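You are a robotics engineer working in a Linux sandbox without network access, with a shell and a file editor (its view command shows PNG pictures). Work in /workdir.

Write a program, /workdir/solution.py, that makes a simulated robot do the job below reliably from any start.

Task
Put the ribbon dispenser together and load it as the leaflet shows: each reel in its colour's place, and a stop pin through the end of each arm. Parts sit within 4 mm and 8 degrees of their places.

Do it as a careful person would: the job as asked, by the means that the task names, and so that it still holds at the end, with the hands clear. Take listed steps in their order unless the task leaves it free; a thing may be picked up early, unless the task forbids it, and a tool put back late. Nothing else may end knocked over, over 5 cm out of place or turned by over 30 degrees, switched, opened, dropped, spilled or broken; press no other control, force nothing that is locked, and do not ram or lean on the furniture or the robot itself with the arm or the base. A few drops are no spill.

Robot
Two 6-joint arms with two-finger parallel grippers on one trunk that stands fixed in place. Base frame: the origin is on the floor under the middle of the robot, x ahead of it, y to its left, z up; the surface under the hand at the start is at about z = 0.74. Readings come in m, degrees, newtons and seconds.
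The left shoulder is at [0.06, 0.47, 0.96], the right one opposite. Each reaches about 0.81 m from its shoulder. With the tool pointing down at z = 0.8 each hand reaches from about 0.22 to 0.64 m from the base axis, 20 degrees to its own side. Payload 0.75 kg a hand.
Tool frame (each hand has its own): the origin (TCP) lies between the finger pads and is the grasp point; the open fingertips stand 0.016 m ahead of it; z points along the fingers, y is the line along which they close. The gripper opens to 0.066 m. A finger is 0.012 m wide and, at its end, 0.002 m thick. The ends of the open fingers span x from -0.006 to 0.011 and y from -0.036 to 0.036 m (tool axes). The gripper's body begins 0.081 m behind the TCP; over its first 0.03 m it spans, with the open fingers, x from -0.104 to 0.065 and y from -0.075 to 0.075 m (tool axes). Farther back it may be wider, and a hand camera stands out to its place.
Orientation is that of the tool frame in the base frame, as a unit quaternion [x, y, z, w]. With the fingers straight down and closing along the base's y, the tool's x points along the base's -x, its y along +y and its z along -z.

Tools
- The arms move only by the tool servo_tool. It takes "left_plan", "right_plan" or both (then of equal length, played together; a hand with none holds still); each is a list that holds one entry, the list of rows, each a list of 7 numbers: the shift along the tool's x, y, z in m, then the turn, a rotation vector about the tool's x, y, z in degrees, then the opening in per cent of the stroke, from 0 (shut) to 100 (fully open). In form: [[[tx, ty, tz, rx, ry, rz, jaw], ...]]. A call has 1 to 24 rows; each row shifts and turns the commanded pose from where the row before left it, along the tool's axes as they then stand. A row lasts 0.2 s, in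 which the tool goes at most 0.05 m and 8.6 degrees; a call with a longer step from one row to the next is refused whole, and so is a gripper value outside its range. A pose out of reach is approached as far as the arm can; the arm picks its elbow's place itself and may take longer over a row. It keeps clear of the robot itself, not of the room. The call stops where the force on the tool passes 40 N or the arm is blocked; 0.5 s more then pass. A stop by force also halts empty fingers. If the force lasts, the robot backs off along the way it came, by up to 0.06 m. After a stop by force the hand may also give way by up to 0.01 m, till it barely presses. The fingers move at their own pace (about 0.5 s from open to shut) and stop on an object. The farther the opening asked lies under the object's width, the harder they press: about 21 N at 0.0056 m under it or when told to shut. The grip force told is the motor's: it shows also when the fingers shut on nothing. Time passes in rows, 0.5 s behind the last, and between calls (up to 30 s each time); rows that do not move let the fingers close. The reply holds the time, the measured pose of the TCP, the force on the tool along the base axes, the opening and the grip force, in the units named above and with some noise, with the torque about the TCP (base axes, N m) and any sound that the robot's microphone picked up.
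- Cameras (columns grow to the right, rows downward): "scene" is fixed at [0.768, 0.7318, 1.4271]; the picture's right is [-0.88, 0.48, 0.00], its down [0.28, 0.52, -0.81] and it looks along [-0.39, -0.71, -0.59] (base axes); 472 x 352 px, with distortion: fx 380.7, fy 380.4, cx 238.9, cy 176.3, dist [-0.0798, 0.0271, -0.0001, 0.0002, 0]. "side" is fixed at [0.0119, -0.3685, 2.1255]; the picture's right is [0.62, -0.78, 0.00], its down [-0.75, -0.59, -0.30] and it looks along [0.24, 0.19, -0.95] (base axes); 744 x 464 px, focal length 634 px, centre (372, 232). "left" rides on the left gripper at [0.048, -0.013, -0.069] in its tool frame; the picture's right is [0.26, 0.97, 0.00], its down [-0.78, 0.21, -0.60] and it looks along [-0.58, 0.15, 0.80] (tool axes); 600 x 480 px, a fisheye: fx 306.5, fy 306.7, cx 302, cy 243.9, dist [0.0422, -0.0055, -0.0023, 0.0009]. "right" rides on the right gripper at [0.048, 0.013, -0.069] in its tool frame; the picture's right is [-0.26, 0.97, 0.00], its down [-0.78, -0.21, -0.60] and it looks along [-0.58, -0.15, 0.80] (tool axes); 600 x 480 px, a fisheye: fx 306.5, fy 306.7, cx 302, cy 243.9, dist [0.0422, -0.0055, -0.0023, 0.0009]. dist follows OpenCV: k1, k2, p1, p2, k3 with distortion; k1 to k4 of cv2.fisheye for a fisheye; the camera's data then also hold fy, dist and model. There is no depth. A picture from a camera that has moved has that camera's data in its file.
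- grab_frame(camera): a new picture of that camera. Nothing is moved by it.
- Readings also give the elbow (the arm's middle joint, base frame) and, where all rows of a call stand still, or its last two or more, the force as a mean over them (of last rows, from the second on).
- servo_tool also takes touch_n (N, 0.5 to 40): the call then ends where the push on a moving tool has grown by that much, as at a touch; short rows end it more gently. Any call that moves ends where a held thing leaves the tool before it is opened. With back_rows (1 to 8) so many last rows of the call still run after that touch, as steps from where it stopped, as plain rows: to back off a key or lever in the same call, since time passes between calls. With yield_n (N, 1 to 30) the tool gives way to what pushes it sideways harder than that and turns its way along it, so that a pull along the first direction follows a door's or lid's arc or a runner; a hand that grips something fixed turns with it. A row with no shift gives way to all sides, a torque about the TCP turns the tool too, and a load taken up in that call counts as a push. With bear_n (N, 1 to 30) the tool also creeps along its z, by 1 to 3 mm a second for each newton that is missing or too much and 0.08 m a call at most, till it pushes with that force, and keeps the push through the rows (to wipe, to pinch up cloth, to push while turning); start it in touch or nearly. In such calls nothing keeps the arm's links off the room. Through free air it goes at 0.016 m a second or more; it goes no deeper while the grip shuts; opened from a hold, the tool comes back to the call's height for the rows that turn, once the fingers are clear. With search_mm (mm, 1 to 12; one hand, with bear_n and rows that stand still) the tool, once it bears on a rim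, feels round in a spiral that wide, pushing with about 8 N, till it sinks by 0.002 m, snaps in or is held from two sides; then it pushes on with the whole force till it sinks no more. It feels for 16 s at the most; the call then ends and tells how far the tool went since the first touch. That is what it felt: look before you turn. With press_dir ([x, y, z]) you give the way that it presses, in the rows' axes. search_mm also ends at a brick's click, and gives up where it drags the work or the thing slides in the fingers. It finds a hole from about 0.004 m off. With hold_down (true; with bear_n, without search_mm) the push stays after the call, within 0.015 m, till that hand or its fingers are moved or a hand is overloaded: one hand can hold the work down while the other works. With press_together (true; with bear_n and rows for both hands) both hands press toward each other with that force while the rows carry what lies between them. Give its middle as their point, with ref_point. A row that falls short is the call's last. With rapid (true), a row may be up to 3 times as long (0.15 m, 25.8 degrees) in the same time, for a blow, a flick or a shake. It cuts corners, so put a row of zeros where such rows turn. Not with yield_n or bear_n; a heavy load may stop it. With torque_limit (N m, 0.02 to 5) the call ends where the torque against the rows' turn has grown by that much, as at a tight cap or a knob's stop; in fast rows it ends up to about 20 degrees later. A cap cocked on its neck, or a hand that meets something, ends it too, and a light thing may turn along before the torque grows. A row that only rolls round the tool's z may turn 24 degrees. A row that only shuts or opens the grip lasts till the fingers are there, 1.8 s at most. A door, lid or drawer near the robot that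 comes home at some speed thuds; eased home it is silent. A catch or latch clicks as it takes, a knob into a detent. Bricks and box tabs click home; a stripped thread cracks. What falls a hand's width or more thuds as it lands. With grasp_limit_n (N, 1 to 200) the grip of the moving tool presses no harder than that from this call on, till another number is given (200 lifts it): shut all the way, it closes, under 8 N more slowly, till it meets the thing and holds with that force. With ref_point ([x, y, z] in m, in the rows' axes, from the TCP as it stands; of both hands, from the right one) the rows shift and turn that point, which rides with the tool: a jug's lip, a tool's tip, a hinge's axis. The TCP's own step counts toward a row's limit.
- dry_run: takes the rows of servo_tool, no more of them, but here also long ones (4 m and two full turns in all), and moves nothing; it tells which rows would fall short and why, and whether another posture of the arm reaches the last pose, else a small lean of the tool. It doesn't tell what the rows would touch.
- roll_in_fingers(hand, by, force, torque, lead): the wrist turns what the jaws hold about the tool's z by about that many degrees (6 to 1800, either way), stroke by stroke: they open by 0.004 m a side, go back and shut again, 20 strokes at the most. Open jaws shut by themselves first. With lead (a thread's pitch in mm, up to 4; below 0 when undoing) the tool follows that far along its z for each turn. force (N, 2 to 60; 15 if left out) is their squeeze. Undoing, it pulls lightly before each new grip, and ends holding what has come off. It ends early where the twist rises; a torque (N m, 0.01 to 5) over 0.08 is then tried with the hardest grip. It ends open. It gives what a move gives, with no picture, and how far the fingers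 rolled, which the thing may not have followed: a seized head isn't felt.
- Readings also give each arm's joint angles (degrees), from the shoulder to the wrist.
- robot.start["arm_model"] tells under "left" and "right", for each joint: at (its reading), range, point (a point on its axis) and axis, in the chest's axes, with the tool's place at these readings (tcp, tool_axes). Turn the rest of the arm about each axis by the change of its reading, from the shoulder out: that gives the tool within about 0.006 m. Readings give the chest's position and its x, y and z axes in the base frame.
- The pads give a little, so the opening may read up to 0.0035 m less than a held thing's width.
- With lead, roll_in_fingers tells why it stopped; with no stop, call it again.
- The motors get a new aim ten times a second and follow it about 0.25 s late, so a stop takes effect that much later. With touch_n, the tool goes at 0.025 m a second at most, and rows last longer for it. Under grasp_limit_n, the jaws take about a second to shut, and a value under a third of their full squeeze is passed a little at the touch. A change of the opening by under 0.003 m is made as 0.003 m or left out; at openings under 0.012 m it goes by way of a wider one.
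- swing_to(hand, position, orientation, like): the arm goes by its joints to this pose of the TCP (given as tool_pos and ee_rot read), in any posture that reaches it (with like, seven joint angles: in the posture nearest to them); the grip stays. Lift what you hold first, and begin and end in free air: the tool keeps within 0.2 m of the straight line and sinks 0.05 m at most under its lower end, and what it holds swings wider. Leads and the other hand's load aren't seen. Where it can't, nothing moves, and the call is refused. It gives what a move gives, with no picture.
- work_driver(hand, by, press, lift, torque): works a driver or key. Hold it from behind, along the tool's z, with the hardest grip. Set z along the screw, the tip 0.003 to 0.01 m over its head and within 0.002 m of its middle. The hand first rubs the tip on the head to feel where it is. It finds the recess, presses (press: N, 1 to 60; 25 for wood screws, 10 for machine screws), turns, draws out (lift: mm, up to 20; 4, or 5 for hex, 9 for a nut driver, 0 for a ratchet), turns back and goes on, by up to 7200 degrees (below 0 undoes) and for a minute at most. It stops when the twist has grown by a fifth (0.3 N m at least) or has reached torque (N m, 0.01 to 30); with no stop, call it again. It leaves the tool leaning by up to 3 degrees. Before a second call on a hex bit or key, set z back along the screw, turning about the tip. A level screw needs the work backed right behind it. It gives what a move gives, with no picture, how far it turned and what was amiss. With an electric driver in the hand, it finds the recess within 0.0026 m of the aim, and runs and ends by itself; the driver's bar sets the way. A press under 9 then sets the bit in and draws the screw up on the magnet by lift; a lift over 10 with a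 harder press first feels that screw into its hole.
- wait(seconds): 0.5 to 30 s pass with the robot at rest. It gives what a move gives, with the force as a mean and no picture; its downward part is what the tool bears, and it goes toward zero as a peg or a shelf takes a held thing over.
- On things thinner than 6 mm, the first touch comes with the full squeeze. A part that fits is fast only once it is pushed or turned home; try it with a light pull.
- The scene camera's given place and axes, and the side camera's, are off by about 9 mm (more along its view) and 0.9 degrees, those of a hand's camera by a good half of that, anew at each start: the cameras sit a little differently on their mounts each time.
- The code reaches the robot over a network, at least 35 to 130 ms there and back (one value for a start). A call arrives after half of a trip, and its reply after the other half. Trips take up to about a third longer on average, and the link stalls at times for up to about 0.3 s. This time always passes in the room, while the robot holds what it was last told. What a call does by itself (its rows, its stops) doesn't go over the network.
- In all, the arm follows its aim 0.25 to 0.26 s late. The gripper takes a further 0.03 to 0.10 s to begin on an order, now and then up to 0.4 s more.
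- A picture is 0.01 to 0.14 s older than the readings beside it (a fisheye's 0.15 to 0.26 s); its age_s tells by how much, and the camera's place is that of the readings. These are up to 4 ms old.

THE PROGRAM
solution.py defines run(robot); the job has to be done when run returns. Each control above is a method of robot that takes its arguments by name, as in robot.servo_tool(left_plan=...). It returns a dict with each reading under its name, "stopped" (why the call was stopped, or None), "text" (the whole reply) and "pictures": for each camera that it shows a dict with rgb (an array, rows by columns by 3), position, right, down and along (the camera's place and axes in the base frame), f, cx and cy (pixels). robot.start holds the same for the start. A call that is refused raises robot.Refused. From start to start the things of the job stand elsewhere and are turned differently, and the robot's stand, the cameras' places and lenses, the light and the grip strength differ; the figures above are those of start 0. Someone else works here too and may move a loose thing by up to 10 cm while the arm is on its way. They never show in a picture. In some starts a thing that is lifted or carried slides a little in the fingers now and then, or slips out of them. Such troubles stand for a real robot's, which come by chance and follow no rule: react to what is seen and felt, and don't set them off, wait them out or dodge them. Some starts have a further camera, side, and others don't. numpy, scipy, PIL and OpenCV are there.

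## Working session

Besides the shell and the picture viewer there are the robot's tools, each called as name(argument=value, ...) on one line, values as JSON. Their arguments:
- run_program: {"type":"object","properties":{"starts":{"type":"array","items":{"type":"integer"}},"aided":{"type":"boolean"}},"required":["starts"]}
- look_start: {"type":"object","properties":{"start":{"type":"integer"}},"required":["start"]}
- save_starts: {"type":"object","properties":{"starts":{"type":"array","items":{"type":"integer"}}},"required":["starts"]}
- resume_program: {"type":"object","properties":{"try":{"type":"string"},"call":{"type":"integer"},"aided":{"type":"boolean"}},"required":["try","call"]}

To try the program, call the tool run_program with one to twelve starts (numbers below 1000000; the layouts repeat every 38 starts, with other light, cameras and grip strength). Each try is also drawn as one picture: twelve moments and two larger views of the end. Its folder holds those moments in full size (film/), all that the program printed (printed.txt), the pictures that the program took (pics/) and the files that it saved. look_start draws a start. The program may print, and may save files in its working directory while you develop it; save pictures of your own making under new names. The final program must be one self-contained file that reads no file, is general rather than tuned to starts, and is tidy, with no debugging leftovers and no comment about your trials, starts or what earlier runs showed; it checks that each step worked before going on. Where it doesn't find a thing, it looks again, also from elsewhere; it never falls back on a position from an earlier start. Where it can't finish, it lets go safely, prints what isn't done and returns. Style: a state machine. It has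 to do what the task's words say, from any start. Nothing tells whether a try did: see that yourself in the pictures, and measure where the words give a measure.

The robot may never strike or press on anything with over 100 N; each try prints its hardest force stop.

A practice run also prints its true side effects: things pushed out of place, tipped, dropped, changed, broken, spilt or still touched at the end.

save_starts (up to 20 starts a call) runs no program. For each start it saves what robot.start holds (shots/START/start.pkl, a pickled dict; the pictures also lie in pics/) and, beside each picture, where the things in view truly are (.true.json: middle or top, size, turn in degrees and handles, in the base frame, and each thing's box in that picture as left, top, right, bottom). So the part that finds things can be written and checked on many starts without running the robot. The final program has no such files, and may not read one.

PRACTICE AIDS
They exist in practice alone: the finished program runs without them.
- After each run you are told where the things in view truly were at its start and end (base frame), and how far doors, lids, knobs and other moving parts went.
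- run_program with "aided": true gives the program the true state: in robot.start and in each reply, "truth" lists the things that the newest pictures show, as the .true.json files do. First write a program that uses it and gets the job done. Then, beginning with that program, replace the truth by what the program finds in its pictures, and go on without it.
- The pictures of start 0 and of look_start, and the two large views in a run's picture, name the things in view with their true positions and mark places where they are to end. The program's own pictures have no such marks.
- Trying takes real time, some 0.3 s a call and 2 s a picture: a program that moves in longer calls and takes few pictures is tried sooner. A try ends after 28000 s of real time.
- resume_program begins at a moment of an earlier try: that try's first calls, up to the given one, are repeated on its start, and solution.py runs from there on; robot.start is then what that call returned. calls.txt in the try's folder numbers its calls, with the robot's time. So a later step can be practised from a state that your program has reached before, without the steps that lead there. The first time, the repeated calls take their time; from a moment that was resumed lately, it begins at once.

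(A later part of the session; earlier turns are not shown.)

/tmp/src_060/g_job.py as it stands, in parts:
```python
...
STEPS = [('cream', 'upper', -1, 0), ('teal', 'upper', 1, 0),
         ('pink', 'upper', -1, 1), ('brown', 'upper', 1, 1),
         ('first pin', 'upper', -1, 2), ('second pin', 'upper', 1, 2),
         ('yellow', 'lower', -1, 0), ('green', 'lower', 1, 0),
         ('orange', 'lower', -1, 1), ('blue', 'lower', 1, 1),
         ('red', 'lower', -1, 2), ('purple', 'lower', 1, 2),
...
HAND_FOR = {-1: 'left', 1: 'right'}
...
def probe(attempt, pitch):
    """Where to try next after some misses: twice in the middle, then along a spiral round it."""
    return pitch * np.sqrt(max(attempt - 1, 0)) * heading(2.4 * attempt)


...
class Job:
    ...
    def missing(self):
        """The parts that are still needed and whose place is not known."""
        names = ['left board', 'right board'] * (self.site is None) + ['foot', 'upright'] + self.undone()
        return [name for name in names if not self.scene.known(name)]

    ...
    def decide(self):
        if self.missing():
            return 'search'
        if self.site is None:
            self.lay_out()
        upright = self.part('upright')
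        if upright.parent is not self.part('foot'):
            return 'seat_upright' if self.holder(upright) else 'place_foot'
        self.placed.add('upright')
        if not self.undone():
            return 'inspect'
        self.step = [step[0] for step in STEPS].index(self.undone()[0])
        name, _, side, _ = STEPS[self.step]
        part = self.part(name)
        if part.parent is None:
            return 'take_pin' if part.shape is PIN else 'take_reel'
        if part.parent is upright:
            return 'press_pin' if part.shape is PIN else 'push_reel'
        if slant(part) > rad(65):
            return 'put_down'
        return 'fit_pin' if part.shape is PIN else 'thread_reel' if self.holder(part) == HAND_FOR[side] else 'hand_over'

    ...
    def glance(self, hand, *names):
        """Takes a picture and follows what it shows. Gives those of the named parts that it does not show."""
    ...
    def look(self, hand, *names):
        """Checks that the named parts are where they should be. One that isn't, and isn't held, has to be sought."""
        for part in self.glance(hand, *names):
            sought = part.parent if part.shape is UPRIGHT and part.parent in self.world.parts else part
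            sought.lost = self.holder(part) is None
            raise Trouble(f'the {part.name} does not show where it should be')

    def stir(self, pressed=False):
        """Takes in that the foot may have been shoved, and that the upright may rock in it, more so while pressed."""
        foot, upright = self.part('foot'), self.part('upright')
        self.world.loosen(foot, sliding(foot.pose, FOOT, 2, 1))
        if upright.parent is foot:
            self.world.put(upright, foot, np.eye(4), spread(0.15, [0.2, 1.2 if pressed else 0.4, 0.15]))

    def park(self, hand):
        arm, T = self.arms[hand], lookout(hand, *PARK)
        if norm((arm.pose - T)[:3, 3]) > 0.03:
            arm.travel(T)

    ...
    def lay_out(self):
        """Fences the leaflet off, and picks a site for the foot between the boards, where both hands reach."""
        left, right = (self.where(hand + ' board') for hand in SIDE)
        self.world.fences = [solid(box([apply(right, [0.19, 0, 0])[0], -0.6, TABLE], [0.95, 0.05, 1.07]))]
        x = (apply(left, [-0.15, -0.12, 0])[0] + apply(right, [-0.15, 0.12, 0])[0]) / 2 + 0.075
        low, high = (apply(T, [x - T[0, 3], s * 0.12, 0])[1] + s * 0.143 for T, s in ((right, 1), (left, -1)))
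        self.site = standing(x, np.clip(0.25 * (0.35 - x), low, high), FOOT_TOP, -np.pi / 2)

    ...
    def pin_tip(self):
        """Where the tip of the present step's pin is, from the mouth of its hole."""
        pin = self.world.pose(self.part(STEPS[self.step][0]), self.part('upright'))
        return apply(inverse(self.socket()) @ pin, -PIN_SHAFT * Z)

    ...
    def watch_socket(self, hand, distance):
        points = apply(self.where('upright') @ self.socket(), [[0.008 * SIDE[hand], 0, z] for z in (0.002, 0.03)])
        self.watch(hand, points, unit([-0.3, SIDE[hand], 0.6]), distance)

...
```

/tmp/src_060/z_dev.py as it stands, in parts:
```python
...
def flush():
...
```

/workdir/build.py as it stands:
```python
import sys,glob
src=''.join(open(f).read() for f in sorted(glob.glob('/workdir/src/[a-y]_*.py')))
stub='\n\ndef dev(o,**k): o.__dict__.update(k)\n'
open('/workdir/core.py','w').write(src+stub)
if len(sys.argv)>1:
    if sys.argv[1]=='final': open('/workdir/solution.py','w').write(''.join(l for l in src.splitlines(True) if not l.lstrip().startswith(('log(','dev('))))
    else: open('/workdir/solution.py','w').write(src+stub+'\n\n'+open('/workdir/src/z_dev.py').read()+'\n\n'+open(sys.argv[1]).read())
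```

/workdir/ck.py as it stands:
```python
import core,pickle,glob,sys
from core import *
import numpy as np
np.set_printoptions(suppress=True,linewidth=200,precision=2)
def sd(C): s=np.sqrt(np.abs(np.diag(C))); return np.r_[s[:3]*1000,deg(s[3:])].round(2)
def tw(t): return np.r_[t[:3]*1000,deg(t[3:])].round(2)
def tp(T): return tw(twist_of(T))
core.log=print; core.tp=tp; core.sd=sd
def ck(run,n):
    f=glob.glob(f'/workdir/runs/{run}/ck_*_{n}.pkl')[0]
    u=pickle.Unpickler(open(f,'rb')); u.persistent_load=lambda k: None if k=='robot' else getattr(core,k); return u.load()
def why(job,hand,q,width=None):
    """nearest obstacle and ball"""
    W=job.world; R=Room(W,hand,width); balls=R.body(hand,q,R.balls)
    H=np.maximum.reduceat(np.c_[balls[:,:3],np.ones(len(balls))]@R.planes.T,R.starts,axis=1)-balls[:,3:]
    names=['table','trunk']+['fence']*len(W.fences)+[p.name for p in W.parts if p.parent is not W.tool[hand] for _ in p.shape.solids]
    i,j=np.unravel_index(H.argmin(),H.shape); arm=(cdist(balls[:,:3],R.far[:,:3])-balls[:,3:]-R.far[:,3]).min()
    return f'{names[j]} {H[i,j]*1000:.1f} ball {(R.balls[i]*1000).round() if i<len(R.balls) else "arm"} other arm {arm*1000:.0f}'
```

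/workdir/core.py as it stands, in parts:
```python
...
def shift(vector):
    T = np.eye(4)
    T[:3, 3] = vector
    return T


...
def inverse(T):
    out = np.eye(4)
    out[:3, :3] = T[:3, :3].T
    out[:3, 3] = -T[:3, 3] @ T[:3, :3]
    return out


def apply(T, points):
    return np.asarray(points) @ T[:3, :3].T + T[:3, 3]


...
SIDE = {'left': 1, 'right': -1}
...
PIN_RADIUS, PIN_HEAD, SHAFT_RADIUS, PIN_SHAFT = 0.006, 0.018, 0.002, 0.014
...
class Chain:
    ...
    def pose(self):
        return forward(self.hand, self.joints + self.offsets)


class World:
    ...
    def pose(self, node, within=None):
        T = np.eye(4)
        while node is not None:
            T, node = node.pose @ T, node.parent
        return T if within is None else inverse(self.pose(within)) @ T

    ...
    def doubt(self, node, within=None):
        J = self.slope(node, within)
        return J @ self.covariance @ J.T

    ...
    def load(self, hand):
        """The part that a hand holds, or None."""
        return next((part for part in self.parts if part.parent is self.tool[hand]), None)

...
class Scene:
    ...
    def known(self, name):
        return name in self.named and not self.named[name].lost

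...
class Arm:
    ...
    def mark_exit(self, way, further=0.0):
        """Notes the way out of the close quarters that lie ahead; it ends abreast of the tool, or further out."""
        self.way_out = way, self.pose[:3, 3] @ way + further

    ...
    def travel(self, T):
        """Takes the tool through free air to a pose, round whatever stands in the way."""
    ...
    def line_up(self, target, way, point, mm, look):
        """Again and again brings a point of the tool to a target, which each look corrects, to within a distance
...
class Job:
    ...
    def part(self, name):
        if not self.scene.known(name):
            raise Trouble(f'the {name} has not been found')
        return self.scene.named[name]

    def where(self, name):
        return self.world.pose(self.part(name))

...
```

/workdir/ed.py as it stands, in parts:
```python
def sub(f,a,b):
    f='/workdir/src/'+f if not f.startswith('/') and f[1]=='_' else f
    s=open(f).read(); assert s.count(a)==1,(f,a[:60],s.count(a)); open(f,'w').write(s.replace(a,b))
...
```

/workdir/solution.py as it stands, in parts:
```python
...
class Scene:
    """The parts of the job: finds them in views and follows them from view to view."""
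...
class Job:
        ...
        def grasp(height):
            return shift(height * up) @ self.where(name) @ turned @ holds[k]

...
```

```bash
cd /workdir && tail -2 solution.py && grep -c "mistaken" solution.py && cat endpics.py
```

```text
def run(robot):
    job=load(robot); drive(job)
2
import sys,glob,cv2,numpy as np
rows=[]
for run in sys.argv[1:]:
    d=glob.glob(f'/workdir/runs/{run}')[0]
    fs=sorted(f for f in glob.glob(d+'/pics/*.png') if f.endswith(('left.png','right.png')))
    fs.sort(key=lambda f:int(f.split('/')[-1].split('_')[0]))
    ims=[cv2.imread(f)[::-1,::-1][70:400,110:490].copy() for f in fs[-4:]]
    cv2.putText(ims[0],run[4:],(4,18),0,0.6,(0,255,255),2)
    rows.append(np.hstack(ims))
cv2.imwrite('/workdir/v/a.png',np.vstack(rows))
```

run_program(starts=[1041,2000,2001,2002,2003,2004,2005,2006,2007,2008,2009,2010])

```text
start 1041: the program ran to its end; ended at 1109 s after 706 calls; force stops 0; side effects: none; picture: runs/063_start1041/film.png
truly, at the start (base frame, m): dispenser foot middle [0.447, -0.042, 0.754], turned 134.0 degrees; dispenser upright middle [0.608, 0.298, 0.806], turned 70.0 degrees; ribbon reel middle [0.391, 0.371, 0.77], turned -90.0 degrees; ribbon reel middle [0.294, -0.408, 0.77], turned -92.0 degrees; ribbon reel middle [0.297, 0.285, 0.77], turned 147.0 degrees; ribbon reel middle [0.378, -0.411, 0.77], turned -92.0 degrees; ribbon reel middle [0.307, 0.199, 0.77], turned -90.0 degrees; ribbon reel middle [0.3, -0.236, 0.77], turned -92.0 degrees; ribbon reel middle [0.307, 0.371, 0.77], turned -90.0 degrees; ribbon reel middle [0.391, 0.199, 0.77], turned -90.0 degrees; ribbon reel middle [0.297, -0.322, 0.77], turned -92.0 degrees; ribbon reel middle [0.384, -0.239, 0.77],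 turned -92.0 degrees; stop pin middle [0.523, -0.255, 0.761], turned -92.0 degrees; stop pin middle [0.521, -0.305, 0.761], turned -92.0 degrees; stop pin middle [0.519, -0.355, 0.761], turned -92.0 degrees; stop pin middle [0.517, -0.405, 0.761], turned -92.0 degrees
truly, at the end (base frame, m): dispenser foot middle [0.35, 0.004, 0.754], turned 90.0 degrees; dispenser upright middle [0.35, 0.004, 0.814], turned -90.0 degrees; ribbon reel middle [0.3, 0.025, 0.81], turned -180.0 degrees; ribbon reel middle [0.3, 0.05, 0.81], turned 0.0 degrees; ribbon reel middle [0.3, 0.076, 0.81], turned 0.0 degrees; ribbon reel middle [0.301, -0.018, 0.81], turned 0.0 degrees; ribbon reel middle [0.301, -0.043, 0.81], turned -180.0 degrees; ribbon reel middle [0.301, -0.068, 0.81], turned 0.0 degrees; ribbon reel middle [0.4, 0.026, 0.855], turned -180.0 degrees; ribbon reel middle [0.4, 0.051, 0.855], turned -180.0 degrees; ribbon reel middle [0.401, -0.017, 0.855], turned 0.0 degrees; ribbon reel middle [0.401, -0.043, 0.855], turned 1.0 degrees; stop pin middle [0.4, 0.072, 0.864], turned 19.0 degrees; stop pin middle [0.3, 0.097, 0.819], turned 18.0 degrees; stop pin middle [0.301, -0.09, 0.819], turned 29.0 degrees; stop pin middle [0.401, -0.064, 0.864], turned 39.0 degrees
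In the state take_reel: the red does not show where it should be.
undone: []

start 2000: the program ran to its end; ended at 1150 s after 729 calls; force stops 0; side effects: none; picture: runs/063_start2000/film.png
truly, at the start (base frame, m): dispenser foot middle [0.443, -0.006, 0.754], turned -51.0 degrees; dispenser upright middle [0.502, 0.314, 0.81], turned -87.0 degrees; ribbon reel middle [0.387, 0.393, 0.77], turned -87.0 degrees; ribbon reel middle [0.297, -0.413, 0.77], turned -91.0 degrees; ribbon reel middle [0.308, 0.302, 0.77], turned -87.0 degrees; ribbon reel middle [0.381, -0.415, 0.77], turned -91.0 degrees; ribbon reel middle [0.314, 0.216, 0.77], turned -87.0 degrees; ribbon reel middle [0.301, -0.241, 0.77], turned -91.0 degrees; ribbon reel middle [0.303, 0.388, 0.77], turned -87.0 degrees; ribbon reel middle [0.397, 0.221, 0.77], turned -87.0 degrees; ribbon reel middle [0.405, -0.338, 0.77], turned -168.0 degrees; ribbon reel middle [0.385, -0.243, 0.77], turned -91.0 degrees; stop pin middle [0.523, -0.256, 0.761], turned -91.0 degrees; stop pin middle [0.522, -0.306, 0.761], turned -91.0 degrees; stop pin middle [0.521, -0.356, 0.761], turned -91.0 degrees; stop pin middle [0.52, -0.406, 0.761], turned -91.0 degrees
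truly, at the end (base frame, m): dispenser foot middle [0.357, 0.002, 0.754], turned -88.0 degrees; dispenser upright middle [0.358, 0.002, 0.814], turned -88.0 degrees; ribbon reel middle [0.307, 0.021, 0.81], turned -178.0 degrees; ribbon reel middle [0.306, 0.046, 0.81], turned 2.0 degrees; ribbon reel middle [0.305, 0.071, 0.81], turned -178.0 degrees; ribbon reel middle [0.309, -0.022, 0.81], turned 2.0 degrees; ribbon reel middle [0.309, -0.047, 0.81], turned 3.0 degrees; ribbon reel middle [0.31, -0.072, 0.81], turned 3.0 degrees; ribbon reel middle [0.407, 0.025, 0.855], turned -178.0 degrees; ribbon reel middle [0.406, 0.05, 0.855], turned -178.0 degrees; ribbon reel middle [0.408, -0.018, 0.855], turned -178.0 degrees; ribbon reel middle [0.409, -0.043, 0.855], turned 2.0 degrees; stop pin middle [0.311, -0.093, 0.819], turned -61.0 degrees; stop pin middle [0.404, 0.071, 0.864], turned -60.0 degrees; stop pin middle [0.304, 0.093, 0.819], turned -58.0 degrees; stop pin middle [0.41, -0.064, 0.864], turned 31.0 degrees
undone: []

start 2001: the program ran to its end; ended at 1248 s after 828 calls; force stops 0; side effects: none; picture: runs/063_start2001/film.png
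truly, at the start (base frame, m): dispenser foot middle [0.442, 0.043, 0.754], turned 169.0 degrees; dispenser upright middle [0.501, 0.346, 0.81], turned -91.0 degrees; ribbon reel middle [0.394, 0.435, 0.77], turned -91.0 degrees; ribbon reel middle [0.296, -0.372, 0.77], turned -90.0 degrees; ribbon reel middle [0.294, 0.357, 0.77], turned 157.0 degrees; ribbon reel middle [0.38, -0.372, 0.77], turned -90.0 degrees; ribbon reel middle [0.305, 0.265, 0.77], turned -91.0 degrees; ribbon reel middle [0.296, -0.2, 0.77], turned -90.0 degrees; ribbon reel middle [0.31, 0.437, 0.77], turned -91.0 degrees; ribbon reel middle [0.389, 0.263, 0.77], turned -91.0 degrees; ribbon reel middle [0.355, -0.294, 0.77], turned 126.0 degrees; ribbon reel middle [0.38, -0.2, 0.77], turned -90.0 degrees; stop pin middle [0.519, -0.21, 0.761], turned -90.0 degrees; stop pin middle [0.519, -0.26, 0.761], turned -90.0 degrees; stop pin middle [0.519, -0.31, 0.761], turned -90.0 degrees; stop pin middle [0.519, -0.36, 0.761], turned -90.0 degrees
truly, at the end (base frame, m): dispenser foot middle [0.348, 0.004, 0.754], turned 90.0 degrees; dispenser upright middle [0.348, 0.004, 0.814], turned -90.0 degrees; ribbon reel middle [0.298, 0.025, 0.81], turned 180.0 degrees; ribbon reel middle [0.298, 0.05, 0.81], turned 0.0 degrees; ribbon reel middle [0.298, 0.075, 0.81], turned 1.0 degrees; ribbon reel middle [0.298, -0.018, 0.81], turned 0.0 degrees; ribbon reel middle [0.298, -0.043, 0.81], turned 1.0 degrees; ribbon reel middle [0.298, -0.068, 0.81], turned 0.0 degrees; ribbon reel middle [0.398, 0.025, 0.855], turned 180.0 degrees; ribbon reel middle [0.398, 0.05, 0.855], turned 180.0 degrees; ribbon reel middle [0.398, -0.018, 0.855], turned 180.0 degrees; ribbon reel middle [0.398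, -0.043, 0.855], turned 0.0 degrees; stop pin middle [0.298, 0.097, 0.819], turned -61.0 degrees; stop pin middle [0.399, -0.064, 0.864], turned -59.0 degrees; stop pin middle [0.398, 0.071, 0.864], turned -56.0 degrees; stop pin middle [0.298, -0.09, 0.819], turned -49.0 degrees
undone: []

start 2002: the program ran to its end; ended at 1178 s after 764 calls; force stops 0; side effects: none; picture: runs/063_start2002/film.png
truly, at the start (base frame, m): dispenser foot middle [0.451, -0.062, 0.754], turned 87.0 degrees; dispenser upright middle [0.508, 0.246, 0.81], turned -83.0 degrees; ribbon reel middle [0.389, 0.319, 0.77], turned -83.0 degrees; ribbon reel middle [0.294, -0.428, 0.77], turned -98.0 degrees; ribbon reel middle [0.341, 0.226, 0.77], turned 61.0 degrees; ribbon reel middle [0.377, -0.44, 0.77], turned -98.0 degrees; ribbon reel middle [0.325, 0.139, 0.77], turned -83.0 degrees; ribbon reel middle [0.318, -0.258, 0.77], turned -98.0 degrees; ribbon reel middle [0.305, 0.309, 0.77], turned -83.0 degrees; ribbon reel middle [0.409, 0.148, 0.77], turned -83.0 degrees; ribbon reel middle [0.306, -0.343, 0.77], turned -98.0 degrees; ribbon reel middle [0.401, -0.269, 0.77], turned -98.0 degrees; stop pin middle [0.537, -0.3, 0.761], turned -98.0 degrees; stop pin middle [0.53, -0.349, 0.761], turned -98.0 degrees; stop pin middle [0.523, -0.399, 0.761], turned -98.0 degrees; stop pin middle [0.516, -0.448, 0.761], turned -98.0 degrees
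truly, at the end (base frame, m): dispenser foot middle [0.381, -0.032, 0.754], turned 86.0 degrees; dispenser upright middle [0.381, -0.032, 0.814], turned -94.0 degrees; ribbon reel middle [0.333, -0.008, 0.81], turned 176.0 degrees; ribbon reel middle [0.335, 0.017, 0.81], turned -4.0 degrees; ribbon reel middle [0.336, 0.042, 0.81], turned -4.0 degrees; ribbon reel middle [0.33, -0.051, 0.81], turned -4.0 degrees; ribbon reel middle [0.329, -0.076, 0.81], turned -4.0 degrees; ribbon reel middle [0.327, -0.101, 0.81], turned -3.0 degrees; ribbon reel middle [0.433, -0.014, 0.855], turned 176.0 degrees; ribbon reel middle [0.434, 0.011, 0.855], turned 177.0 degrees; ribbon reel middle [0.43, -0.058, 0.855], turned -4.0 degrees; ribbon reel middle [0.428, -0.083, 0.855], turned -4.0 degrees; stop pin middle [0.326, -0.122, 0.819], turned 7.0 degrees; stop pin middle [0.427, -0.103, 0.864], turned 18.0 degrees; stop pin middle [0.338, 0.064, 0.819], turned 26.0 degrees; stop pin middle [0.436, 0.032, 0.864], turned 39.0 degrees
undone: []

start 2003: the program ran to its end; ended at 1764 s after 1187 calls; force stops 0; side effects: none; picture: runs/063_start2003/film.png
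truly, at the start (base frame, m): dispenser foot middle [0.451, -0.069, 0.754], turned -4.0 degrees; dispenser upright middle [0.489, 0.256, 0.81], turned -92.0 degrees; ribbon reel middle [0.382, 0.346, 0.77], turned -92.0 degrees; ribbon reel middle [0.318, -0.457, 0.77], turned -92.0 degrees; ribbon reel middle [0.295, 0.264, 0.77], turned -92.0 degrees; ribbon reel middle [0.402, -0.46, 0.77], turned -92.0 degrees; ribbon reel middle [0.291, 0.178, 0.77], turned -92.0 degrees; ribbon reel middle [0.323, -0.285, 0.77], turned -92.0 degrees; ribbon reel middle [0.298, 0.35, 0.77], turned -92.0 degrees; ribbon reel middle [0.375, 0.175, 0.77], turned -92.0 degrees; ribbon reel middle [0.321, -0.371, 0.77], turned -92.0 degrees; ribbon reel middle [0.407, -0.288, 0.77], turned -92.0 degrees; stop pin middle [0.546, -0.303, 0.761], turned -92.0 degrees; stop pin middle [0.544, -0.353, 0.761], turned -92.0 degrees; stop pin middle [0.543, -0.403, 0.761], turned -92.0 degrees; stop pin middle [0.541, -0.453, 0.761], turned -92.0 degrees
truly, at the end (base frame, m): dispenser foot middle [0.345, 0.015, 0.754], turned -87.0 degrees; dispenser upright middle [0.345, 0.015, 0.814], turned -87.0 degrees; ribbon reel middle [0.294, 0.033, 0.81], turned -177.0 degrees; ribbon reel middle [0.292, 0.059, 0.81], turned -177.0 degrees; ribbon reel middle [0.29, 0.084, 0.81], turned -177.0 degrees; ribbon reel middle [0.296, -0.01, 0.81], turned 3.0 degrees; ribbon reel middle [0.297, -0.035, 0.81], turned 4.0 degrees; ribbon reel middle [0.299, -0.06, 0.81], turned 3.0 degrees; ribbon reel middle [0.393, 0.039, 0.855], turned -177.0 degrees; ribbon reel middle [0.392, 0.064, 0.855], turned -177.0 degrees; ribbon reel middle [0.396, -0.004, 0.855], turned 3.0 degrees; ribbon reel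 middle [0.397, -0.029, 0.855], turned 3.0 degrees; stop pin middle [0.391, 0.085, 0.864], turned 22.0 degrees; stop pin middle [0.3, -0.081, 0.819], turned 28.0 degrees; stop pin middle [0.398, -0.05, 0.864], turned 32.0 degrees; stop pin middle [0.289, 0.105, 0.819], turned 46.0 degrees
In the state take_reel: the teal does not show where it should be.
In the state take_pin: the fourth pin is out of reach.
In the state fit_pin: the fourth pin does not go into its hole.
In the state fit_pin: the fourth pin does not go into its hole.
undone: []

start 2004: the program ran to its end; ended at 1176 s after 735 calls; force stops 0; side effects: none; picture: runs/063_start2004/film.png
truly, at the start (base frame, m): dispenser foot middle [0.453, -0.003, 0.754], turned -22.0 degrees; dispenser upright middle [0.494, 0.339, 0.81], turned -90.0 degrees; ribbon reel middle [0.383, 0.425, 0.77], turned -90.0 degrees; ribbon reel middle [0.314, -0.363, 0.77], turned -90.0 degrees; ribbon reel middle [0.274, 0.339, 0.77], turned -158.0 degrees; ribbon reel middle [0.398, -0.362, 0.77], turned -90.0 degrees; ribbon reel middle [0.3, 0.253, 0.77], turned -90.0 degrees; ribbon reel middle [0.313, -0.191, 0.77], turned -90.0 degrees; ribbon reel middle [0.299, 0.425, 0.77], turned -90.0 degrees; ribbon reel middle [0.384, 0.253, 0.77], turned -90.0 degrees; ribbon reel middle [0.384, -0.278, 0.77], turned -67.0 degrees; ribbon reel middle [0.397, -0.19, 0.77], turned -90.0 degrees; stop pin middle [0.536, -0.2, 0.761], turned -90.0 degrees; stop pin middle [0.536, -0.25, 0.761], turned -90.0 degrees; stop pin middle [0.537, -0.3, 0.761], turned -90.0 degrees; stop pin middle [0.537, -0.35, 0.761], turned -90.0 degrees
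truly, at the end (base frame, m): dispenser foot middle [0.357, 0.006, 0.754], turned -90.0 degrees; dispenser upright middle [0.357, 0.006, 0.814], turned -90.0 degrees; ribbon reel middle [0.307, 0.027, 0.81], turned -180.0 degrees; ribbon reel middle [0.307, 0.053, 0.81], turned 0.0 degrees; ribbon reel middle [0.307, 0.078, 0.81], turned 180.0 degrees; ribbon reel middle [0.307, -0.016, 0.81], turned 0.0 degrees; ribbon reel middle [0.307, -0.041, 0.81], turned -180.0 degrees; ribbon reel middle [0.307, -0.066, 0.81], turned 0.0 degrees; ribbon reel middle [0.407, 0.028, 0.855], turned -180.0 degrees; ribbon reel middle [0.407, 0.053, 0.855], turned -180.0 degrees; ribbon reel middle [0.407, -0.015, 0.855], turned 0.0 degrees; ribbon reel middle [0.407, -0.041, 0.855], turned 0.0 degrees; stop pin middle [0.407, -0.061, 0.864], turned 1.0 degrees; stop pin middle [0.307, 0.099, 0.819], turned 11.0 degrees; stop pin middle [0.308, -0.088, 0.819], turned 22.0 degrees; stop pin middle [0.406, 0.074, 0.864], turned 34.0 degrees
In the state place_foot: the foot does not show where it should be.
undone: []

start 2005: the program ran to its end; ended at 1168 s after 775 calls; force stops 0; side effects: none; picture: runs/063_start2005/film.png
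truly, at the start (base frame, m): dispenser foot middle [0.495, 0.009, 0.754], turned 19.0 degrees; dispenser upright middle [0.638, 0.332, 0.806], turned -9.0 degrees; ribbon reel middle [0.444, 0.424, 0.77], turned -94.0 degrees; ribbon reel middle [0.345, -0.355, 0.77], turned -94.0 degrees; ribbon reel middle [0.355, 0.344, 0.77], turned -94.0 degrees; ribbon reel middle [0.429, -0.362, 0.77], turned -94.0 degrees; ribbon reel middle [0.349, 0.258, 0.77], turned -94.0 degrees; ribbon reel middle [0.358, -0.184, 0.77], turned -94.0 degrees; ribbon reel middle [0.361, 0.429, 0.77], turned -94.0 degrees; ribbon reel middle [0.433, 0.252, 0.77], turned -94.0 degrees; ribbon reel middle [0.352, -0.27, 0.77], turned -94.0 degrees; ribbon reel middle [0.442, -0.19, 0.77], turned -94.0 degrees; stop pin middle [0.58, -0.211, 0.761], turned -94.0 degrees; stop pin middle [0.576, -0.261, 0.761], turned -94.0 degrees; stop pin middle [0.572, -0.311, 0.761], turned -94.0 degrees; stop pin middle [0.569, -0.361, 0.761], turned -94.0 degrees
truly, at the end (base frame, m): dispenser foot middle [0.395, -0.007, 0.754], turned 89.0 degrees; dispenser upright middle [0.395, -0.008, 0.814], turned -90.0 degrees; ribbon reel middle [0.345, 0.015, 0.81], turned 179.0 degrees; ribbon reel middle [0.346, 0.04, 0.81], turned -1.0 degrees; ribbon reel middle [0.346, 0.065, 0.81], turned 180.0 degrees; ribbon reel middle [0.345, -0.029, 0.81], turned 0.0 degrees; ribbon reel middle [0.345, -0.054, 0.81], turned 180.0 degrees; ribbon reel middle [0.345, -0.079, 0.81], turned 0.0 degrees; ribbon reel middle [0.445, 0.014, 0.855], turned 180.0 degrees; ribbon reel middle [0.446, 0.039, 0.855], turned 179.0 degrees; ribbon reel middle [0.445, -0.03, 0.855], turned 0.0 degrees; ribbon reel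 middle [0.445, -0.055, 0.855], turned 0.0 degrees; stop pin middle [0.344, -0.101, 0.819], turned -45.0 degrees; stop pin middle [0.445, -0.076, 0.864], turned -56.0 degrees; stop pin middle [0.346, 0.086, 0.819], turned -56.0 degrees; stop pin middle [0.445, 0.06, 0.864], turned -63.0 degrees
undone: []

start 2006: the program ran to its end; ended at 1273 s after 857 calls; force stops 0; side effects: none; picture: runs/063_start2006/film.png
truly, at the start (base frame, m): dispenser foot middle [0.539, 0.013, 0.754], turned 105.0 degrees; dispenser upright middle [0.599, 0.285, 0.81], turned -89.0 degrees; ribbon reel middle [0.488, 0.369, 0.77], turned -89.0 degrees; ribbon reel middle [0.395, -0.414, 0.77], turned -90.0 degrees; ribbon reel middle [0.444, 0.282, 0.77], turned 68.0 degrees; ribbon reel middle [0.479, -0.414, 0.77], turned -90.0 degrees; ribbon reel middle [0.406, 0.196, 0.77], turned -89.0 degrees; ribbon reel middle [0.394, -0.242, 0.77], turned -90.0 degrees; ribbon reel middle [0.404, 0.368, 0.77], turned -89.0 degrees; ribbon reel middle [0.489, 0.197, 0.77], turned -89.0 degrees; ribbon reel middle [0.395, -0.328, 0.77], turned -90.0 degrees; ribbon reel middle [0.478, -0.242, 0.77], turned -90.0 degrees; stop pin middle [0.617, -0.251, 0.761], turned -90.0 degrees; stop pin middle [0.617, -0.301, 0.761], turned -90.0 degrees; stop pin middle [0.618, -0.351, 0.761], turned -90.0 degrees; stop pin middle [0.618, -0.401, 0.761], turned -90.0 degrees
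truly, at the end (base frame, m): dispenser foot middle [0.457, -0.021, 0.754], turned 91.0 degrees; dispenser upright middle [0.457, -0.021, 0.814], turned -89.0 degrees; ribbon reel middle [0.406, -0.001, 0.81], turned -179.0 degrees; ribbon reel middle [0.406, 0.024, 0.81], turned 1.0 degrees; ribbon reel middle [0.406, 0.05, 0.81], turned 1.0 degrees; ribbon reel middle [0.407, -0.044, 0.81], turned 1.0 degrees; ribbon reel middle [0.408, -0.069, 0.81], turned -179.0 degrees; ribbon reel middle [0.408, -0.094, 0.81], turned 2.0 degrees; ribbon reel middle [0.506, 0.001, 0.855], turned -179.0 degrees; ribbon reel middle [0.506, 0.026, 0.855], turned -179.0 degrees; ribbon reel middle [0.507, -0.042, 0.855], turned 1.0 degrees; ribbon reel middle [0.507, -0.067, 0.855], turned 1.0 degrees; stop pin middle [0.507, -0.088, 0.864], turned -51.0 degrees; stop pin middle [0.408, -0.116, 0.819], turned 2.0 degrees; stop pin middle [0.405, 0.071, 0.819], turned -42.0 degrees; stop pin middle [0.505, 0.047, 0.864], turned -46.0 degrees
undone: []

start 2007: the program ran to its end; ended at 1257 s after 827 calls; force stops 0; side effects: none; picture: runs/063_start2007/film.png
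truly, at the start (base frame, m): dispenser foot middle [0.455, 0.054, 0.754], turned 17.0 degrees; dispenser upright middle [0.494, 0.356, 0.81], turned -96.0 degrees; ribbon reel middle [0.393, 0.452, 0.77], turned -96.0 degrees; ribbon reel middle [0.307, -0.371, 0.77], turned -90.0 degrees; ribbon reel middle [0.346, 0.386, 0.77], turned -91.0 degrees; ribbon reel middle [0.391, -0.371, 0.77], turned -90.0 degrees; ribbon reel middle [0.293, 0.289, 0.77], turned -96.0 degrees; ribbon reel middle [0.307, -0.199, 0.77], turned -90.0 degrees; ribbon reel middle [0.31, 0.46, 0.77], turned -96.0 degrees; ribbon reel middle [0.376, 0.281, 0.77], turned -96.0 degrees; ribbon reel middle [0.412, -0.285, 0.77], turned -9.0 degrees; ribbon reel middle [0.391, -0.199, 0.77], turned -90.0 degrees; stop pin middle [0.53, -0.21, 0.761], turned -90.0 degrees; stop pin middle [0.53, -0.26, 0.761], turned -90.0 degrees; stop pin middle [0.53, -0.31, 0.761], turned -90.0 degrees; stop pin middle [0.53, -0.36, 0.761], turned -90.0 degrees
truly, at the end (base frame, m): dispenser foot middle [0.334, -0.001, 0.754], turned 85.0 degrees; dispenser upright middle [0.334, -0.001, 0.814], turned -95.0 degrees; ribbon reel middle [0.286, 0.025, 0.81], turned 175.0 degrees; ribbon reel middle [0.289, 0.05, 0.81], turned -5.0 degrees; ribbon reel middle [0.291, 0.075, 0.81], turned 175.0 degrees; ribbon reel middle [0.282, -0.018, 0.81], turned 175.0 degrees; ribbon reel middle [0.28, -0.043, 0.81], turned -5.0 degrees; ribbon reel middle [0.277, -0.068, 0.81], turned -5.0 degrees; ribbon reel middle [0.386, 0.016, 0.855], turned 175.0 degrees; ribbon reel middle [0.388, 0.041, 0.855], turned 175.0 degrees; ribbon reel middle [0.382, -0.027, 0.855], turned 175.0 degrees; ribbon reel middle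 [0.379, -0.053, 0.855], turned -5.0 degrees; stop pin middle [0.391, 0.061, 0.864], turned -64.0 degrees; stop pin middle [0.276, -0.089, 0.819], turned 5.0 degrees; stop pin middle [0.378, -0.073, 0.864], turned 17.0 degrees; stop pin middle [0.293, 0.096, 0.819], turned 22.0 degrees
In the state take_reel: the green does not show where it should be.
undone: []

start 2008: the program ran to its end; ended at 1275 s after 860 calls; force stops 0; side effects: none; picture: runs/063_start2008/film.png
truly, at the start (base frame, m): dispenser foot middle [0.459, -0.039, 0.754], turned -111.0 degrees; dispenser upright middle [0.498, 0.312, 0.81], turned -94.0 degrees; ribbon reel middle [0.394, 0.406, 0.77], turned -94.0 degrees; ribbon reel middle [0.319, -0.446, 0.77], turned -82.0 degrees; ribbon reel middle [0.338, 0.318, 0.77], turned 41.0 degrees; ribbon reel middle [0.402, -0.434, 0.77], turned -82.0 degrees; ribbon reel middle [0.299, 0.24, 0.77], turned -94.0 degrees; ribbon reel middle [0.294, -0.276, 0.77], turned -82.0 degrees; ribbon reel middle [0.31, 0.411, 0.77], turned -94.0 degrees; ribbon reel middle [0.382, 0.234, 0.77], turned -94.0 degrees; ribbon reel middle [0.42, -0.356, 0.77], turned -93.0 degrees; ribbon reel middle [0.377, -0.264, 0.77], turned -82.0 degrees; stop pin middle [0.517, -0.255, 0.761], turned -82.0 degrees; stop pin middle [0.524, -0.305, 0.761], turned -82.0 degrees; stop pin middle [0.531, -0.354, 0.761], turned -82.0 degrees; stop pin middle [0.538, -0.404, 0.761], turned -82.0 degrees
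truly, at the end (base frame, m): dispenser foot middle [0.341, 0.002, 0.754], turned -93.0 degrees; dispenser upright middle [0.341, 0.002, 0.814], turned -93.0 degrees; ribbon reel middle [0.293, 0.027, 0.81], turned 177.0 degrees; ribbon reel middle [0.294, 0.052, 0.81], turned -3.0 degrees; ribbon reel middle [0.295, 0.077, 0.81], turned -3.0 degrees; ribbon reel middle [0.29, -0.016, 0.81], turned -3.0 degrees; ribbon reel middle [0.288, -0.042, 0.81], turned -3.0 degrees; ribbon reel middle [0.287, -0.067, 0.81], turned -3.0 degrees; ribbon reel middle [0.392, 0.021, 0.855], turned 177.0 degrees; ribbon reel middle [0.394, 0.046, 0.855], turned 177.0 degrees; ribbon reel middle [0.39, -0.022, 0.855], turned -3.0 degrees; ribbon reel middle [0.388, -0.048, 0.855], turned -3.0 degrees; stop pin middle [0.296, 0.098, 0.819], turned -56.0 degrees; stop pin middle [0.286, -0.088, 0.819], turned -45.0 degrees; reel and pin board middle [0.423, -0.345, 0.749], turned -82.0 degrees; reel board middle [0.422, 0.317, 0.749], turned -94.0 degrees
In the state take_reel: the yellow does not show where it should be.
undone: []

start 2009: the program ran to its end; ended at 1232 s after 817 calls; force stops 0; side effects: none; picture: runs/063_start2009/film.png
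truly, at the start (base frame, m): dispenser foot middle [0.45, 0.037, 0.754], turned 134.0 degrees; dispenser upright middle [0.489, 0.341, 0.81], turned -94.0 degrees; ribbon reel middle [0.385, 0.435, 0.77], turned -94.0 degrees; ribbon reel middle [0.318, -0.374, 0.77], turned -87.0 degrees; ribbon reel middle [0.282, 0.354, 0.77], turned 47.0 degrees; ribbon reel middle [0.402, -0.37, 0.77], turned -87.0 degrees; ribbon reel middle [0.29, 0.268, 0.77], turned -94.0 degrees; ribbon reel middle [0.309, -0.203, 0.77], turned -87.0 degrees; ribbon reel middle [0.301, 0.44, 0.77], turned -94.0 degrees; ribbon reel middle [0.374, 0.263, 0.77], turned -94.0 degrees; ribbon reel middle [0.313, -0.289, 0.77], turned -87.0 degrees; ribbon reel middle [0.393, -0.198, 0.77], turned -87.0 degrees; stop pin middle [0.532, -0.201, 0.761], turned -87.0 degrees; stop pin middle [0.535, -0.251, 0.761], turned -87.0 degrees; stop pin middle [0.537, -0.301, 0.761], turned -87.0 degrees; stop pin middle [0.54, -0.351, 0.761], turned -87.0 degrees
truly, at the end (base frame, m): dispenser foot middle [0.345, 0.006, 0.754], turned 90.0 degrees; dispenser upright middle [0.345, 0.006, 0.814], turned -90.0 degrees; ribbon reel middle [0.295, 0.027, 0.81], turned 180.0 degrees; ribbon reel middle [0.295, 0.052, 0.81], turned 0.0 degrees; ribbon reel middle [0.296, 0.078, 0.81], turned 0.0 degrees; ribbon reel middle [0.295, -0.016, 0.81], turned 0.0 degrees; ribbon reel middle [0.295, -0.041, 0.81], turned 180.0 degrees; ribbon reel middle [0.294, -0.066, 0.81], turned 0.0 degrees; ribbon reel middle [0.395, 0.027, 0.855], turned 180.0 degrees; ribbon reel middle [0.395, 0.052, 0.855], turned 180.0 degrees; ribbon reel middle [0.395, -0.016, 0.855], turned 0.0 degrees; ribbon reel middle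 [0.395, -0.041, 0.855], turned 0.0 degrees; stop pin middle [0.395, -0.062, 0.864], turned -57.0 degrees; stop pin middle [0.294, -0.088, 0.819], turned -60.0 degrees; stop pin middle [0.295, 0.099, 0.819], turned 23.0 degrees; stop pin middle [0.395, 0.073, 0.864], turned 33.0 degrees
undone: []

start 2010: the program ran to its end; ended at 1239 s after 806 calls; force stops 0; side effects: none; picture: runs/063_start2010/film.png
truly, at the start (base frame, m): dispenser foot middle [0.525, -0.01, 0.754], turned -174.0 degrees; dispenser upright middle [0.49, 0.238, 0.81], turned -90.0 degrees; ribbon reel middle [0.38, 0.323, 0.77], turned -90.0 degrees; ribbon reel middle [0.312, -0.473, 0.77], turned -86.0 degrees; ribbon reel middle [0.328, 0.233, 0.77], turned -71.0 degrees; ribbon reel middle [0.396, -0.468, 0.77], turned -86.0 degrees; ribbon reel middle [0.296, 0.151, 0.77], turned -90.0 degrees; ribbon reel middle [0.302, -0.302, 0.77], turned -86.0 degrees; ribbon reel middle [0.296, 0.323, 0.77], turned -90.0 degrees; ribbon reel middle [0.38, 0.151, 0.77], turned -90.0 degrees; ribbon reel middle [0.371, -0.382, 0.77], turned 87.0 degrees; ribbon reel middle [0.386, -0.296, 0.77], turned -86.0 degrees; stop pin middle [0.525, -0.299, 0.761], turned -86.0 degrees; stop pin middle [0.528, -0.349, 0.761], turned -86.0 degrees; stop pin middle [0.531, -0.399, 0.761], turned -86.0 degrees; stop pin middle [0.534, -0.449, 0.761], turned -86.0 degrees
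truly, at the end (base frame, m): dispenser foot middle [0.339, -0.025, 0.754], turned -88.0 degrees; dispenser upright middle [0.338, -0.025, 0.814], turned -88.0 degrees; ribbon reel middle [0.288, -0.005, 0.81], turned -178.0 degrees; ribbon reel middle [0.287, 0.021, 0.81], turned 2.0 degrees; ribbon reel middle [0.286, 0.046, 0.81], turned -178.0 degrees; ribbon reel middle [0.289, -0.048, 0.81], turned 2.0 degrees; ribbon reel middle [0.29, -0.073, 0.81], turned -178.0 degrees; ribbon reel middle [0.291, -0.098, 0.81], turned 2.0 degrees; ribbon reel middle [0.388, -0.002, 0.855], turned -178.0 degrees; ribbon reel middle [0.387, 0.023, 0.855], turned -178.0 degrees; ribbon reel middle [0.389, -0.045, 0.855], turned -178.0 degrees; ribbon reel middle [0.39, -0.07, 0.855], turned 2.0 degrees; stop pin middle [0.286, 0.067, 0.819], turned -62.0 degrees; stop pin middle [0.391, -0.091, 0.864], turned -43.0 degrees; stop pin middle [0.386, 0.045, 0.864], turned 45.0 degrees; reel and pin board middle [0.424, -0.381, 0.749], turned -87.0 degrees
undone: []
```

```bash
cd /workdir && awk '/STATE take_pin 13/{p=1} p' runs/063_start2003/log.txt | grep -v '^   \[' | grep -v "lined\|^PARTS" | awk '/view/{v++; if(v>8) next} {print}' | cut -c1-150 | head -80; for r in runs/063*; do echo $(basename $r) $(grep -c "^tried" $r/log.txt) $(grep -c lined $r/log.txt); done | tr '\n' ';'
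```

```text
STATE take_pin 13 at call 810, t=1229.4, cpu=116
TROUBLE take_pin 13 the fourth pin is out of reach
STATE search 13 at call 811, t=1230.5, cpu=116
  view 808 l foot:0.88/11/2 upright:0.77/11/1 third pin:0.91/20/1 red:0.92/25/1 first pin:1.00/8/1 orange:0.55/10/0 pink:0.88/22/1 yellow:0.80/8/1 cre
astray fourth pin 7 []
  view 817 r fourth pin:0.00/21/0 fourth pin:0.24/22/16 fourth pin:0.36/22/11 fourth pin:0.43/23/19
astray fourth pin 0 []
  view 820 r fourth pin:0.12/22/0 fourth pin:0.30/22/18 fourth pin:0.60/23/15 fourth pin:0.55/23/3 foot:1.00/3/4
astray fourth pin 5 []
  view 823 r
astray fourth pin 0 []
  view 826 r foot:1.00/4/4
astray fourth pin 7 []
STATE take_pin 13 at call 830, t=1288.5, cpu=145
  view 829 r fourth pin:0.33/15/5 fourth pin:0.28/15/3 fourth pin:0.55/15/3 fourth pin:0.66/16/2 fourth pin:0.69/12/0
  view 834 r fourth pin:0.81/19/7 fourth pin:0.81/19/2
in hand fourth pin 0 [-0.16 -0.37  2.61 -0.2  -1.39  0.  ] 0.0109
STATE fit_pin 13 at call 841, t=1306.0, cpu=145
  view 840 r fourth pin:0.82/25/2
tried [ 0.77 -0.87 -0.67]
tried [ 0.5  -0.33 -1.1 ]
tried [ 0.63 -0.98 -0.4 ]
tried [ 0.73 -0.32 -1.19]
tried [ 0.27 -0.5  -0.35]
tried [ 0.7  -0.48 -1.04]
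tried [-0.56 -0.16  0.14]
tried [ 0.58 -1.41 -0.64]
tried [ 0.76  0.12 -1.66]
tried [-0.41 -0.5   0.  ]
TROUBLE fit_pin 13 the fourth pin does not go into its hole
STATE fit_pin 13 at call 984, t=1488.4, cpu=167
tried [ 0.47 -1.29 -0.9 ]
tried [ 0.31 -0.96 -0.71]
tried [ 0.01 -1.69 -0.64]
tried [ 0.54 -0.63 -0.83]
tried [ 0.18 -1.63 -0.79]
tried [ 0.61 -0.61 -0.88]
tried [ 0.02  0.41 -0.55]
tried [ 0.26 -1.26 -0.63]
tried [ 0.81  0.41 -1.28]
TROUBLE fit_pin 13 the fourth pin does not go into its hole
STATE fit_pin 13 at call 1136, t=1684.3, cpu=196
tried [ 0.35 -0.23 -1.71]
sunk [-0.04  0.17 -7.28] [-0.36 -2.01] 0.6
sunk [  0.22  -0.18 -12.17] [-0.17 -0.62] 0.02
STATE press_pin 13 at call 1165, t=1716.2, cpu=200
STATE inspect 13 at call 1166, t=1717.2, cpu=200
STATE finish 13 at call 1184, t=1755.4, cpu=203
STATE None 13 at call 1187, t=1763.9, cpu=203
offsets [array([ 0.97, -0.45,  0.23, -1.33, -0.13, -3.91]), array([ 1.26, -0.08, -0.8 , -2.26, -1.44,  2.22])]
063_start1041 14 34;063_start2000 15 41;063_start2001 19 57;063_start2002 15 47;063_start2003 38 148;063_start2004 14 37;063_start2005 14 50;063_start2006 16 66;063_start2007 16 62;063_start2008 19 65;063_start2009 18 58;063_start2010 16 61;
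```

```bash
cd /workdir && awk '/STATE fit_pin 13 at call 841/{p=1} p' runs/063_start2003/log.txt | grep -v "view" | cut -c1-120 | head -48; python3 - <<'E'
from ck import *
j=ck('063_start2003',810); print(tp(j.where('fourth pin')), sd(j.world.doubt(j.part('fourth pin'))))
j=ck('063_start2003',830); print(tp(j.where('fourth pin')), tp(j.where('right board')))
E
grep -n "fourth pin" runs/063_start2003/log.txt | head -8 | cut -c1-220
```

```text
STATE fit_pin 13 at call 841, t=1306.0, cpu=145
   [842] 1311.0 servo r n=22  p=[0.3023, -0.0933, 0.8717] F=[3.7, 4.8, -2.0] w=0.0109  
   [845] 1314.5 servo r n=8  p=[0.3032, -0.0944, 0.851] F=[-0.5, 1.1, 1.8] w=0.0109  
    lined [ 0.4   1.91 -0.72] [0.13 1.56 0.91]
   [848] 1318.4 servo r n=9  p=[0.3032, -0.092, 0.8511] F=[0.2, 1.5, 2.0] w=0.0109  
    lined [ 0.44 -0.46 -0.69] [0.36 1.17 0.41]
   [851] 1322.2 servo r n=9  p=[0.3032, -0.0928, 0.8497] F=[0.0, 0.2, 1.3] w=0.0109  
    lined [0.64 0.37 0.77] [0.51 1.19 0.58]
   [854] 1326.0 servo r n=9  p=[0.3036, -0.0933, 0.8488] F=[-0.6, -0.3, 1.8] w=0.0109  
    lined [0.19 0.98 1.81] [0.56 1.42 1.03]
   [857] 1329.8 servo r n=9  p=[0.304, -0.0916, 0.851] F=[-0.3, 1.2, 1.8] w=0.0109  
    lined [-0.03 -0.66 -0.42] [0.45 1.11 0.81]
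   [860] 1333.5 servo r n=9  p=[0.3039, -0.0915, 0.8501] F=[-0.9, 0.8, 2.7] w=0.0109  
    lined [-0.26 -1.04  0.37] [0.41 0.76 0.87]
   [863] 1337.4 servo r n=9  p=[0.3043, -0.0933, 0.8497] F=[-0.6, 1.1, 2.4] w=0.0109  
    lined [-0.21  0.81  1.05] [0.23 0.95 1.06]
   [866] 1341.3 servo r n=9  p=[0.3039, -0.0923, 0.8515] F=[0.0, 1.2, 1.8] w=0.0109  
    lined [-0.09  0.1  -0.94] [0.22 0.82 0.7 ]
   [869] 1344.3 servo r n=5  p=[0.3047, -0.0927, 0.8453] F=[0.8, 0.6, 3.4] w=0.0109  
tried [ 0.77 -0.87 -0.67]
   [872] 1348.3 servo r n=9  p=[0.3035, -0.0929, 0.8489] F=[0.1, 0.8, 2.0] w=0.0109  
    lined [0.39 0.37 1.84] [0.37 0.84 1.11]
   [875] 1352.3 servo r n=9  p=[0.3032, -0.0925, 0.8504] F=[-1.2, 1.0, 1.6] w=0.0109  
    lined [ 0.48 -0.03  0.19] [0.52 0.84 1.15]
   [878] 1356.2 servo r n=9  p=[0.3044, -0.0929, 0.8504] F=[0.4, 0.8, 2.0] w=0.0109  
    lined [-0.65  0.4   0.15] [0.28 0.89 1.13]
   [881] 1360.0 servo r n=9  p=[0.3035, -0.0918, 0.8509] F=[0.5, 0.7, 2.4] w=0.0109  
    lined [ 0.21 -0.64 -0.29] [0.35 0.63 0.97]
   [884] 1363.7 servo r n=9  p=[0.3038, -0.0921, 0.8503] F=[-0.2, 2.3, 2.5] w=0.0109  
    lined [ 0.06 -0.38  0.39] [0.35 0.45 1.02]
   [887] 1366.8 servo r n=5  p=[0.3041, -0.0928, 0.8455] F=[0.0, 0.0, 2.9] w=0.0109  
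tried [ 0.5  -0.33 -1.1 ]
   [890] 1370.8 servo r n=9  p=[0.3042, -0.0933, 0.8499] F=[0.0, 1.6, 1.9] w=0.0109  
    lined [0.14 0.14 0.88] [0.35 0.64 1.11]
   [893] 1374.1 servo r n=5  p=[0.3048, -0.0931, 0.8461] F=[0.8, 0.7, 2.4] w=0.0109  
tried [ 0.63 -0.98 -0.4 ]
   [896] 1378.5 servo r n=10  p=[0.3043, -0.0928, 0.851] F=[0.2, 0.6, 1.9] w=0.0109  
    lined [-0.66  0.66 -0.44] [0.08 0.73 0.85]
   [899] 1382.3 servo r n=9  p=[0.3031, -0.0922, 0.8516] F=[-0.3, 1.1, 1.9] w=0.0109  
    lined [ 0.58 -0.09 -1.23] [0.17 0.63 0.42]
   [902] 1386.1 servo r n=9  p=[0.3037, -0.0933, 0.8498] F=[-0.7, 0.3, 2.3] w=0.0109  
    lined [-0.33  0.92  0.58] [0.2  0.86 0.54]
   [905] 1389.9 servo r n=9  p=[0.303, -0.0933, 0.8491] F=[0.5, 0.4, 2.1] w=0.0109  
    lined [0.36 0.92 1.24] [0.28 1.09 0.85]
   [908] 1393.7 servo r n=9  p=[0.3035, -0.0923, 0.8498] F=[0.1, 1.4, 2.4] w=0.0109  
    lined [-0.03 -0.12  0.52] [0.26 1.01 0.94]
   [911] 1396.6 servo r n=5  p=[0.3043, -0.0922, 0.8452] F=[-0.4, 1.1, 3.2] w=0.0109  
tried [ 0.73 -0.32 -1.19]
[ 763.89 -250.89  745.99  -14.8    89.13   14.79] [0.5  1.72 1.94 1.33 0.96 0.1 ]
[ 555.71 -350.1   757.99    0.      0.01   -0.  ] [ 445. -375.  758.    0.    0.   -2.]
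28:astray fourth pin 5 [0.76]
30:  view 36 r fourth pin:0.76/13/0 foot:1.00/4/3 second pin:0.57/12/1 third pin:0.61/13/0 first pin:0.67/13/2
240:  view 262 r first pin:0.77/19/5 first pin:0.77/19/2 second pin:0.92/19/6 third pin:0.90/19/21 fourth pin:0.00/11/0
247:  view 268 r first pin:0.84/24/1 second pin:0.97/19/0 third pin:0.88/20/3 fourth pin:0.00/20/0
737:TROUBLE take_pin 13 the fourth pin is out of reach
744:astray fourth pin 7 []
745:  view 817 r fourth pin:0.00/21/0 fourth pin:0.24/22/16 fourth pin:0.36/22/11 fourth pin:0.43/23/19
747:astray fourth pin 0 []
```

```bash
cd /workdir && cat > e_tmp.py <<'E'
from ed import *
sub('g_job.py',"""        if self.missing():
            return 'search'
        if self.site is None:
            self.lay_out()
""","""        if self.site is None and all(self.scene.known(hand + ' board') for hand in SIDE):
            self.lay_out()
        if self.missing():
            return 'search'
""")
E
python3 e_tmp.py; cat > exp_pin.py <<'E'
def run(robot):
    job=load(robot); self=job
    name, _, side, _ = STEPS[self.step]
    arm, pin, upright, socket = self.arms['right'], self.part(name), self.part('upright'), self.socket()
    def at(aside, height):
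        return self.where('upright') @ socket @ shift(aside + (height + PIN_SHAFT) * Z) @ inverse(pin.pose)
    def tip():
        if side < 0: self.glance('right', name)
        self.look(HAND_FOR[side], 'upright', name)
        return self.pin_tip()
    self.park('left'); arm.travel(at(0 * Z, 0.025))
    if side < 0: self.watch_socket('left', 0.12)
    tip(); arm.mark_exit(Z); p0=pin.pose.copy()
    outward, point = -0.0004 * side * X, apply(pin.pose, -PIN_SHAFT * Z)
    for short in arm.line_up(lambda n: at(outward + probe(n, 0.00025), 0.0025), -Z, point, 0.35, tip):
        row=[self.pin_tip()*1000]; F=[]
        for a,b in ((0,short+0.006),(short+0.006,short+0.009)):
            arm.run(a,b); F.append(job.rig.reply['right_contact_force'][2]); self.stir(pressed=True); row.append(tip()*1000)
            if row[-1][2]<-2.5: break
        print(*[r.round(1) for r in row],F,'rock',tp(upright.pose)[4],'pin',tp(inverse(p0)@pin.pose)[[2,3,4]])
        self.stir()
    flush()
E
python3 build.py exp_pin.py && python3 -c "import solution"; grep -h "STATE fit_pin 1[23]" runs/061_start412/log.txt runs/061_start413/log.txt runs/061_start404/log.txt
```

```text
STATE fit_pin 12 at call 615, t=985.1, cpu=79
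STATE fit_pin 13 at call 674, t=1068.3, cpu=88
STATE fit_pin 12 at call 607, t=962.9, cpu=88
STATE fit_pin 13 at call 799, t=1171.4, cpu=113
STATE fit_pin 12 at call 612, t=951.7, cpu=81
STATE fit_pin 13 at call 688, t=1044.7, cpu=91
```

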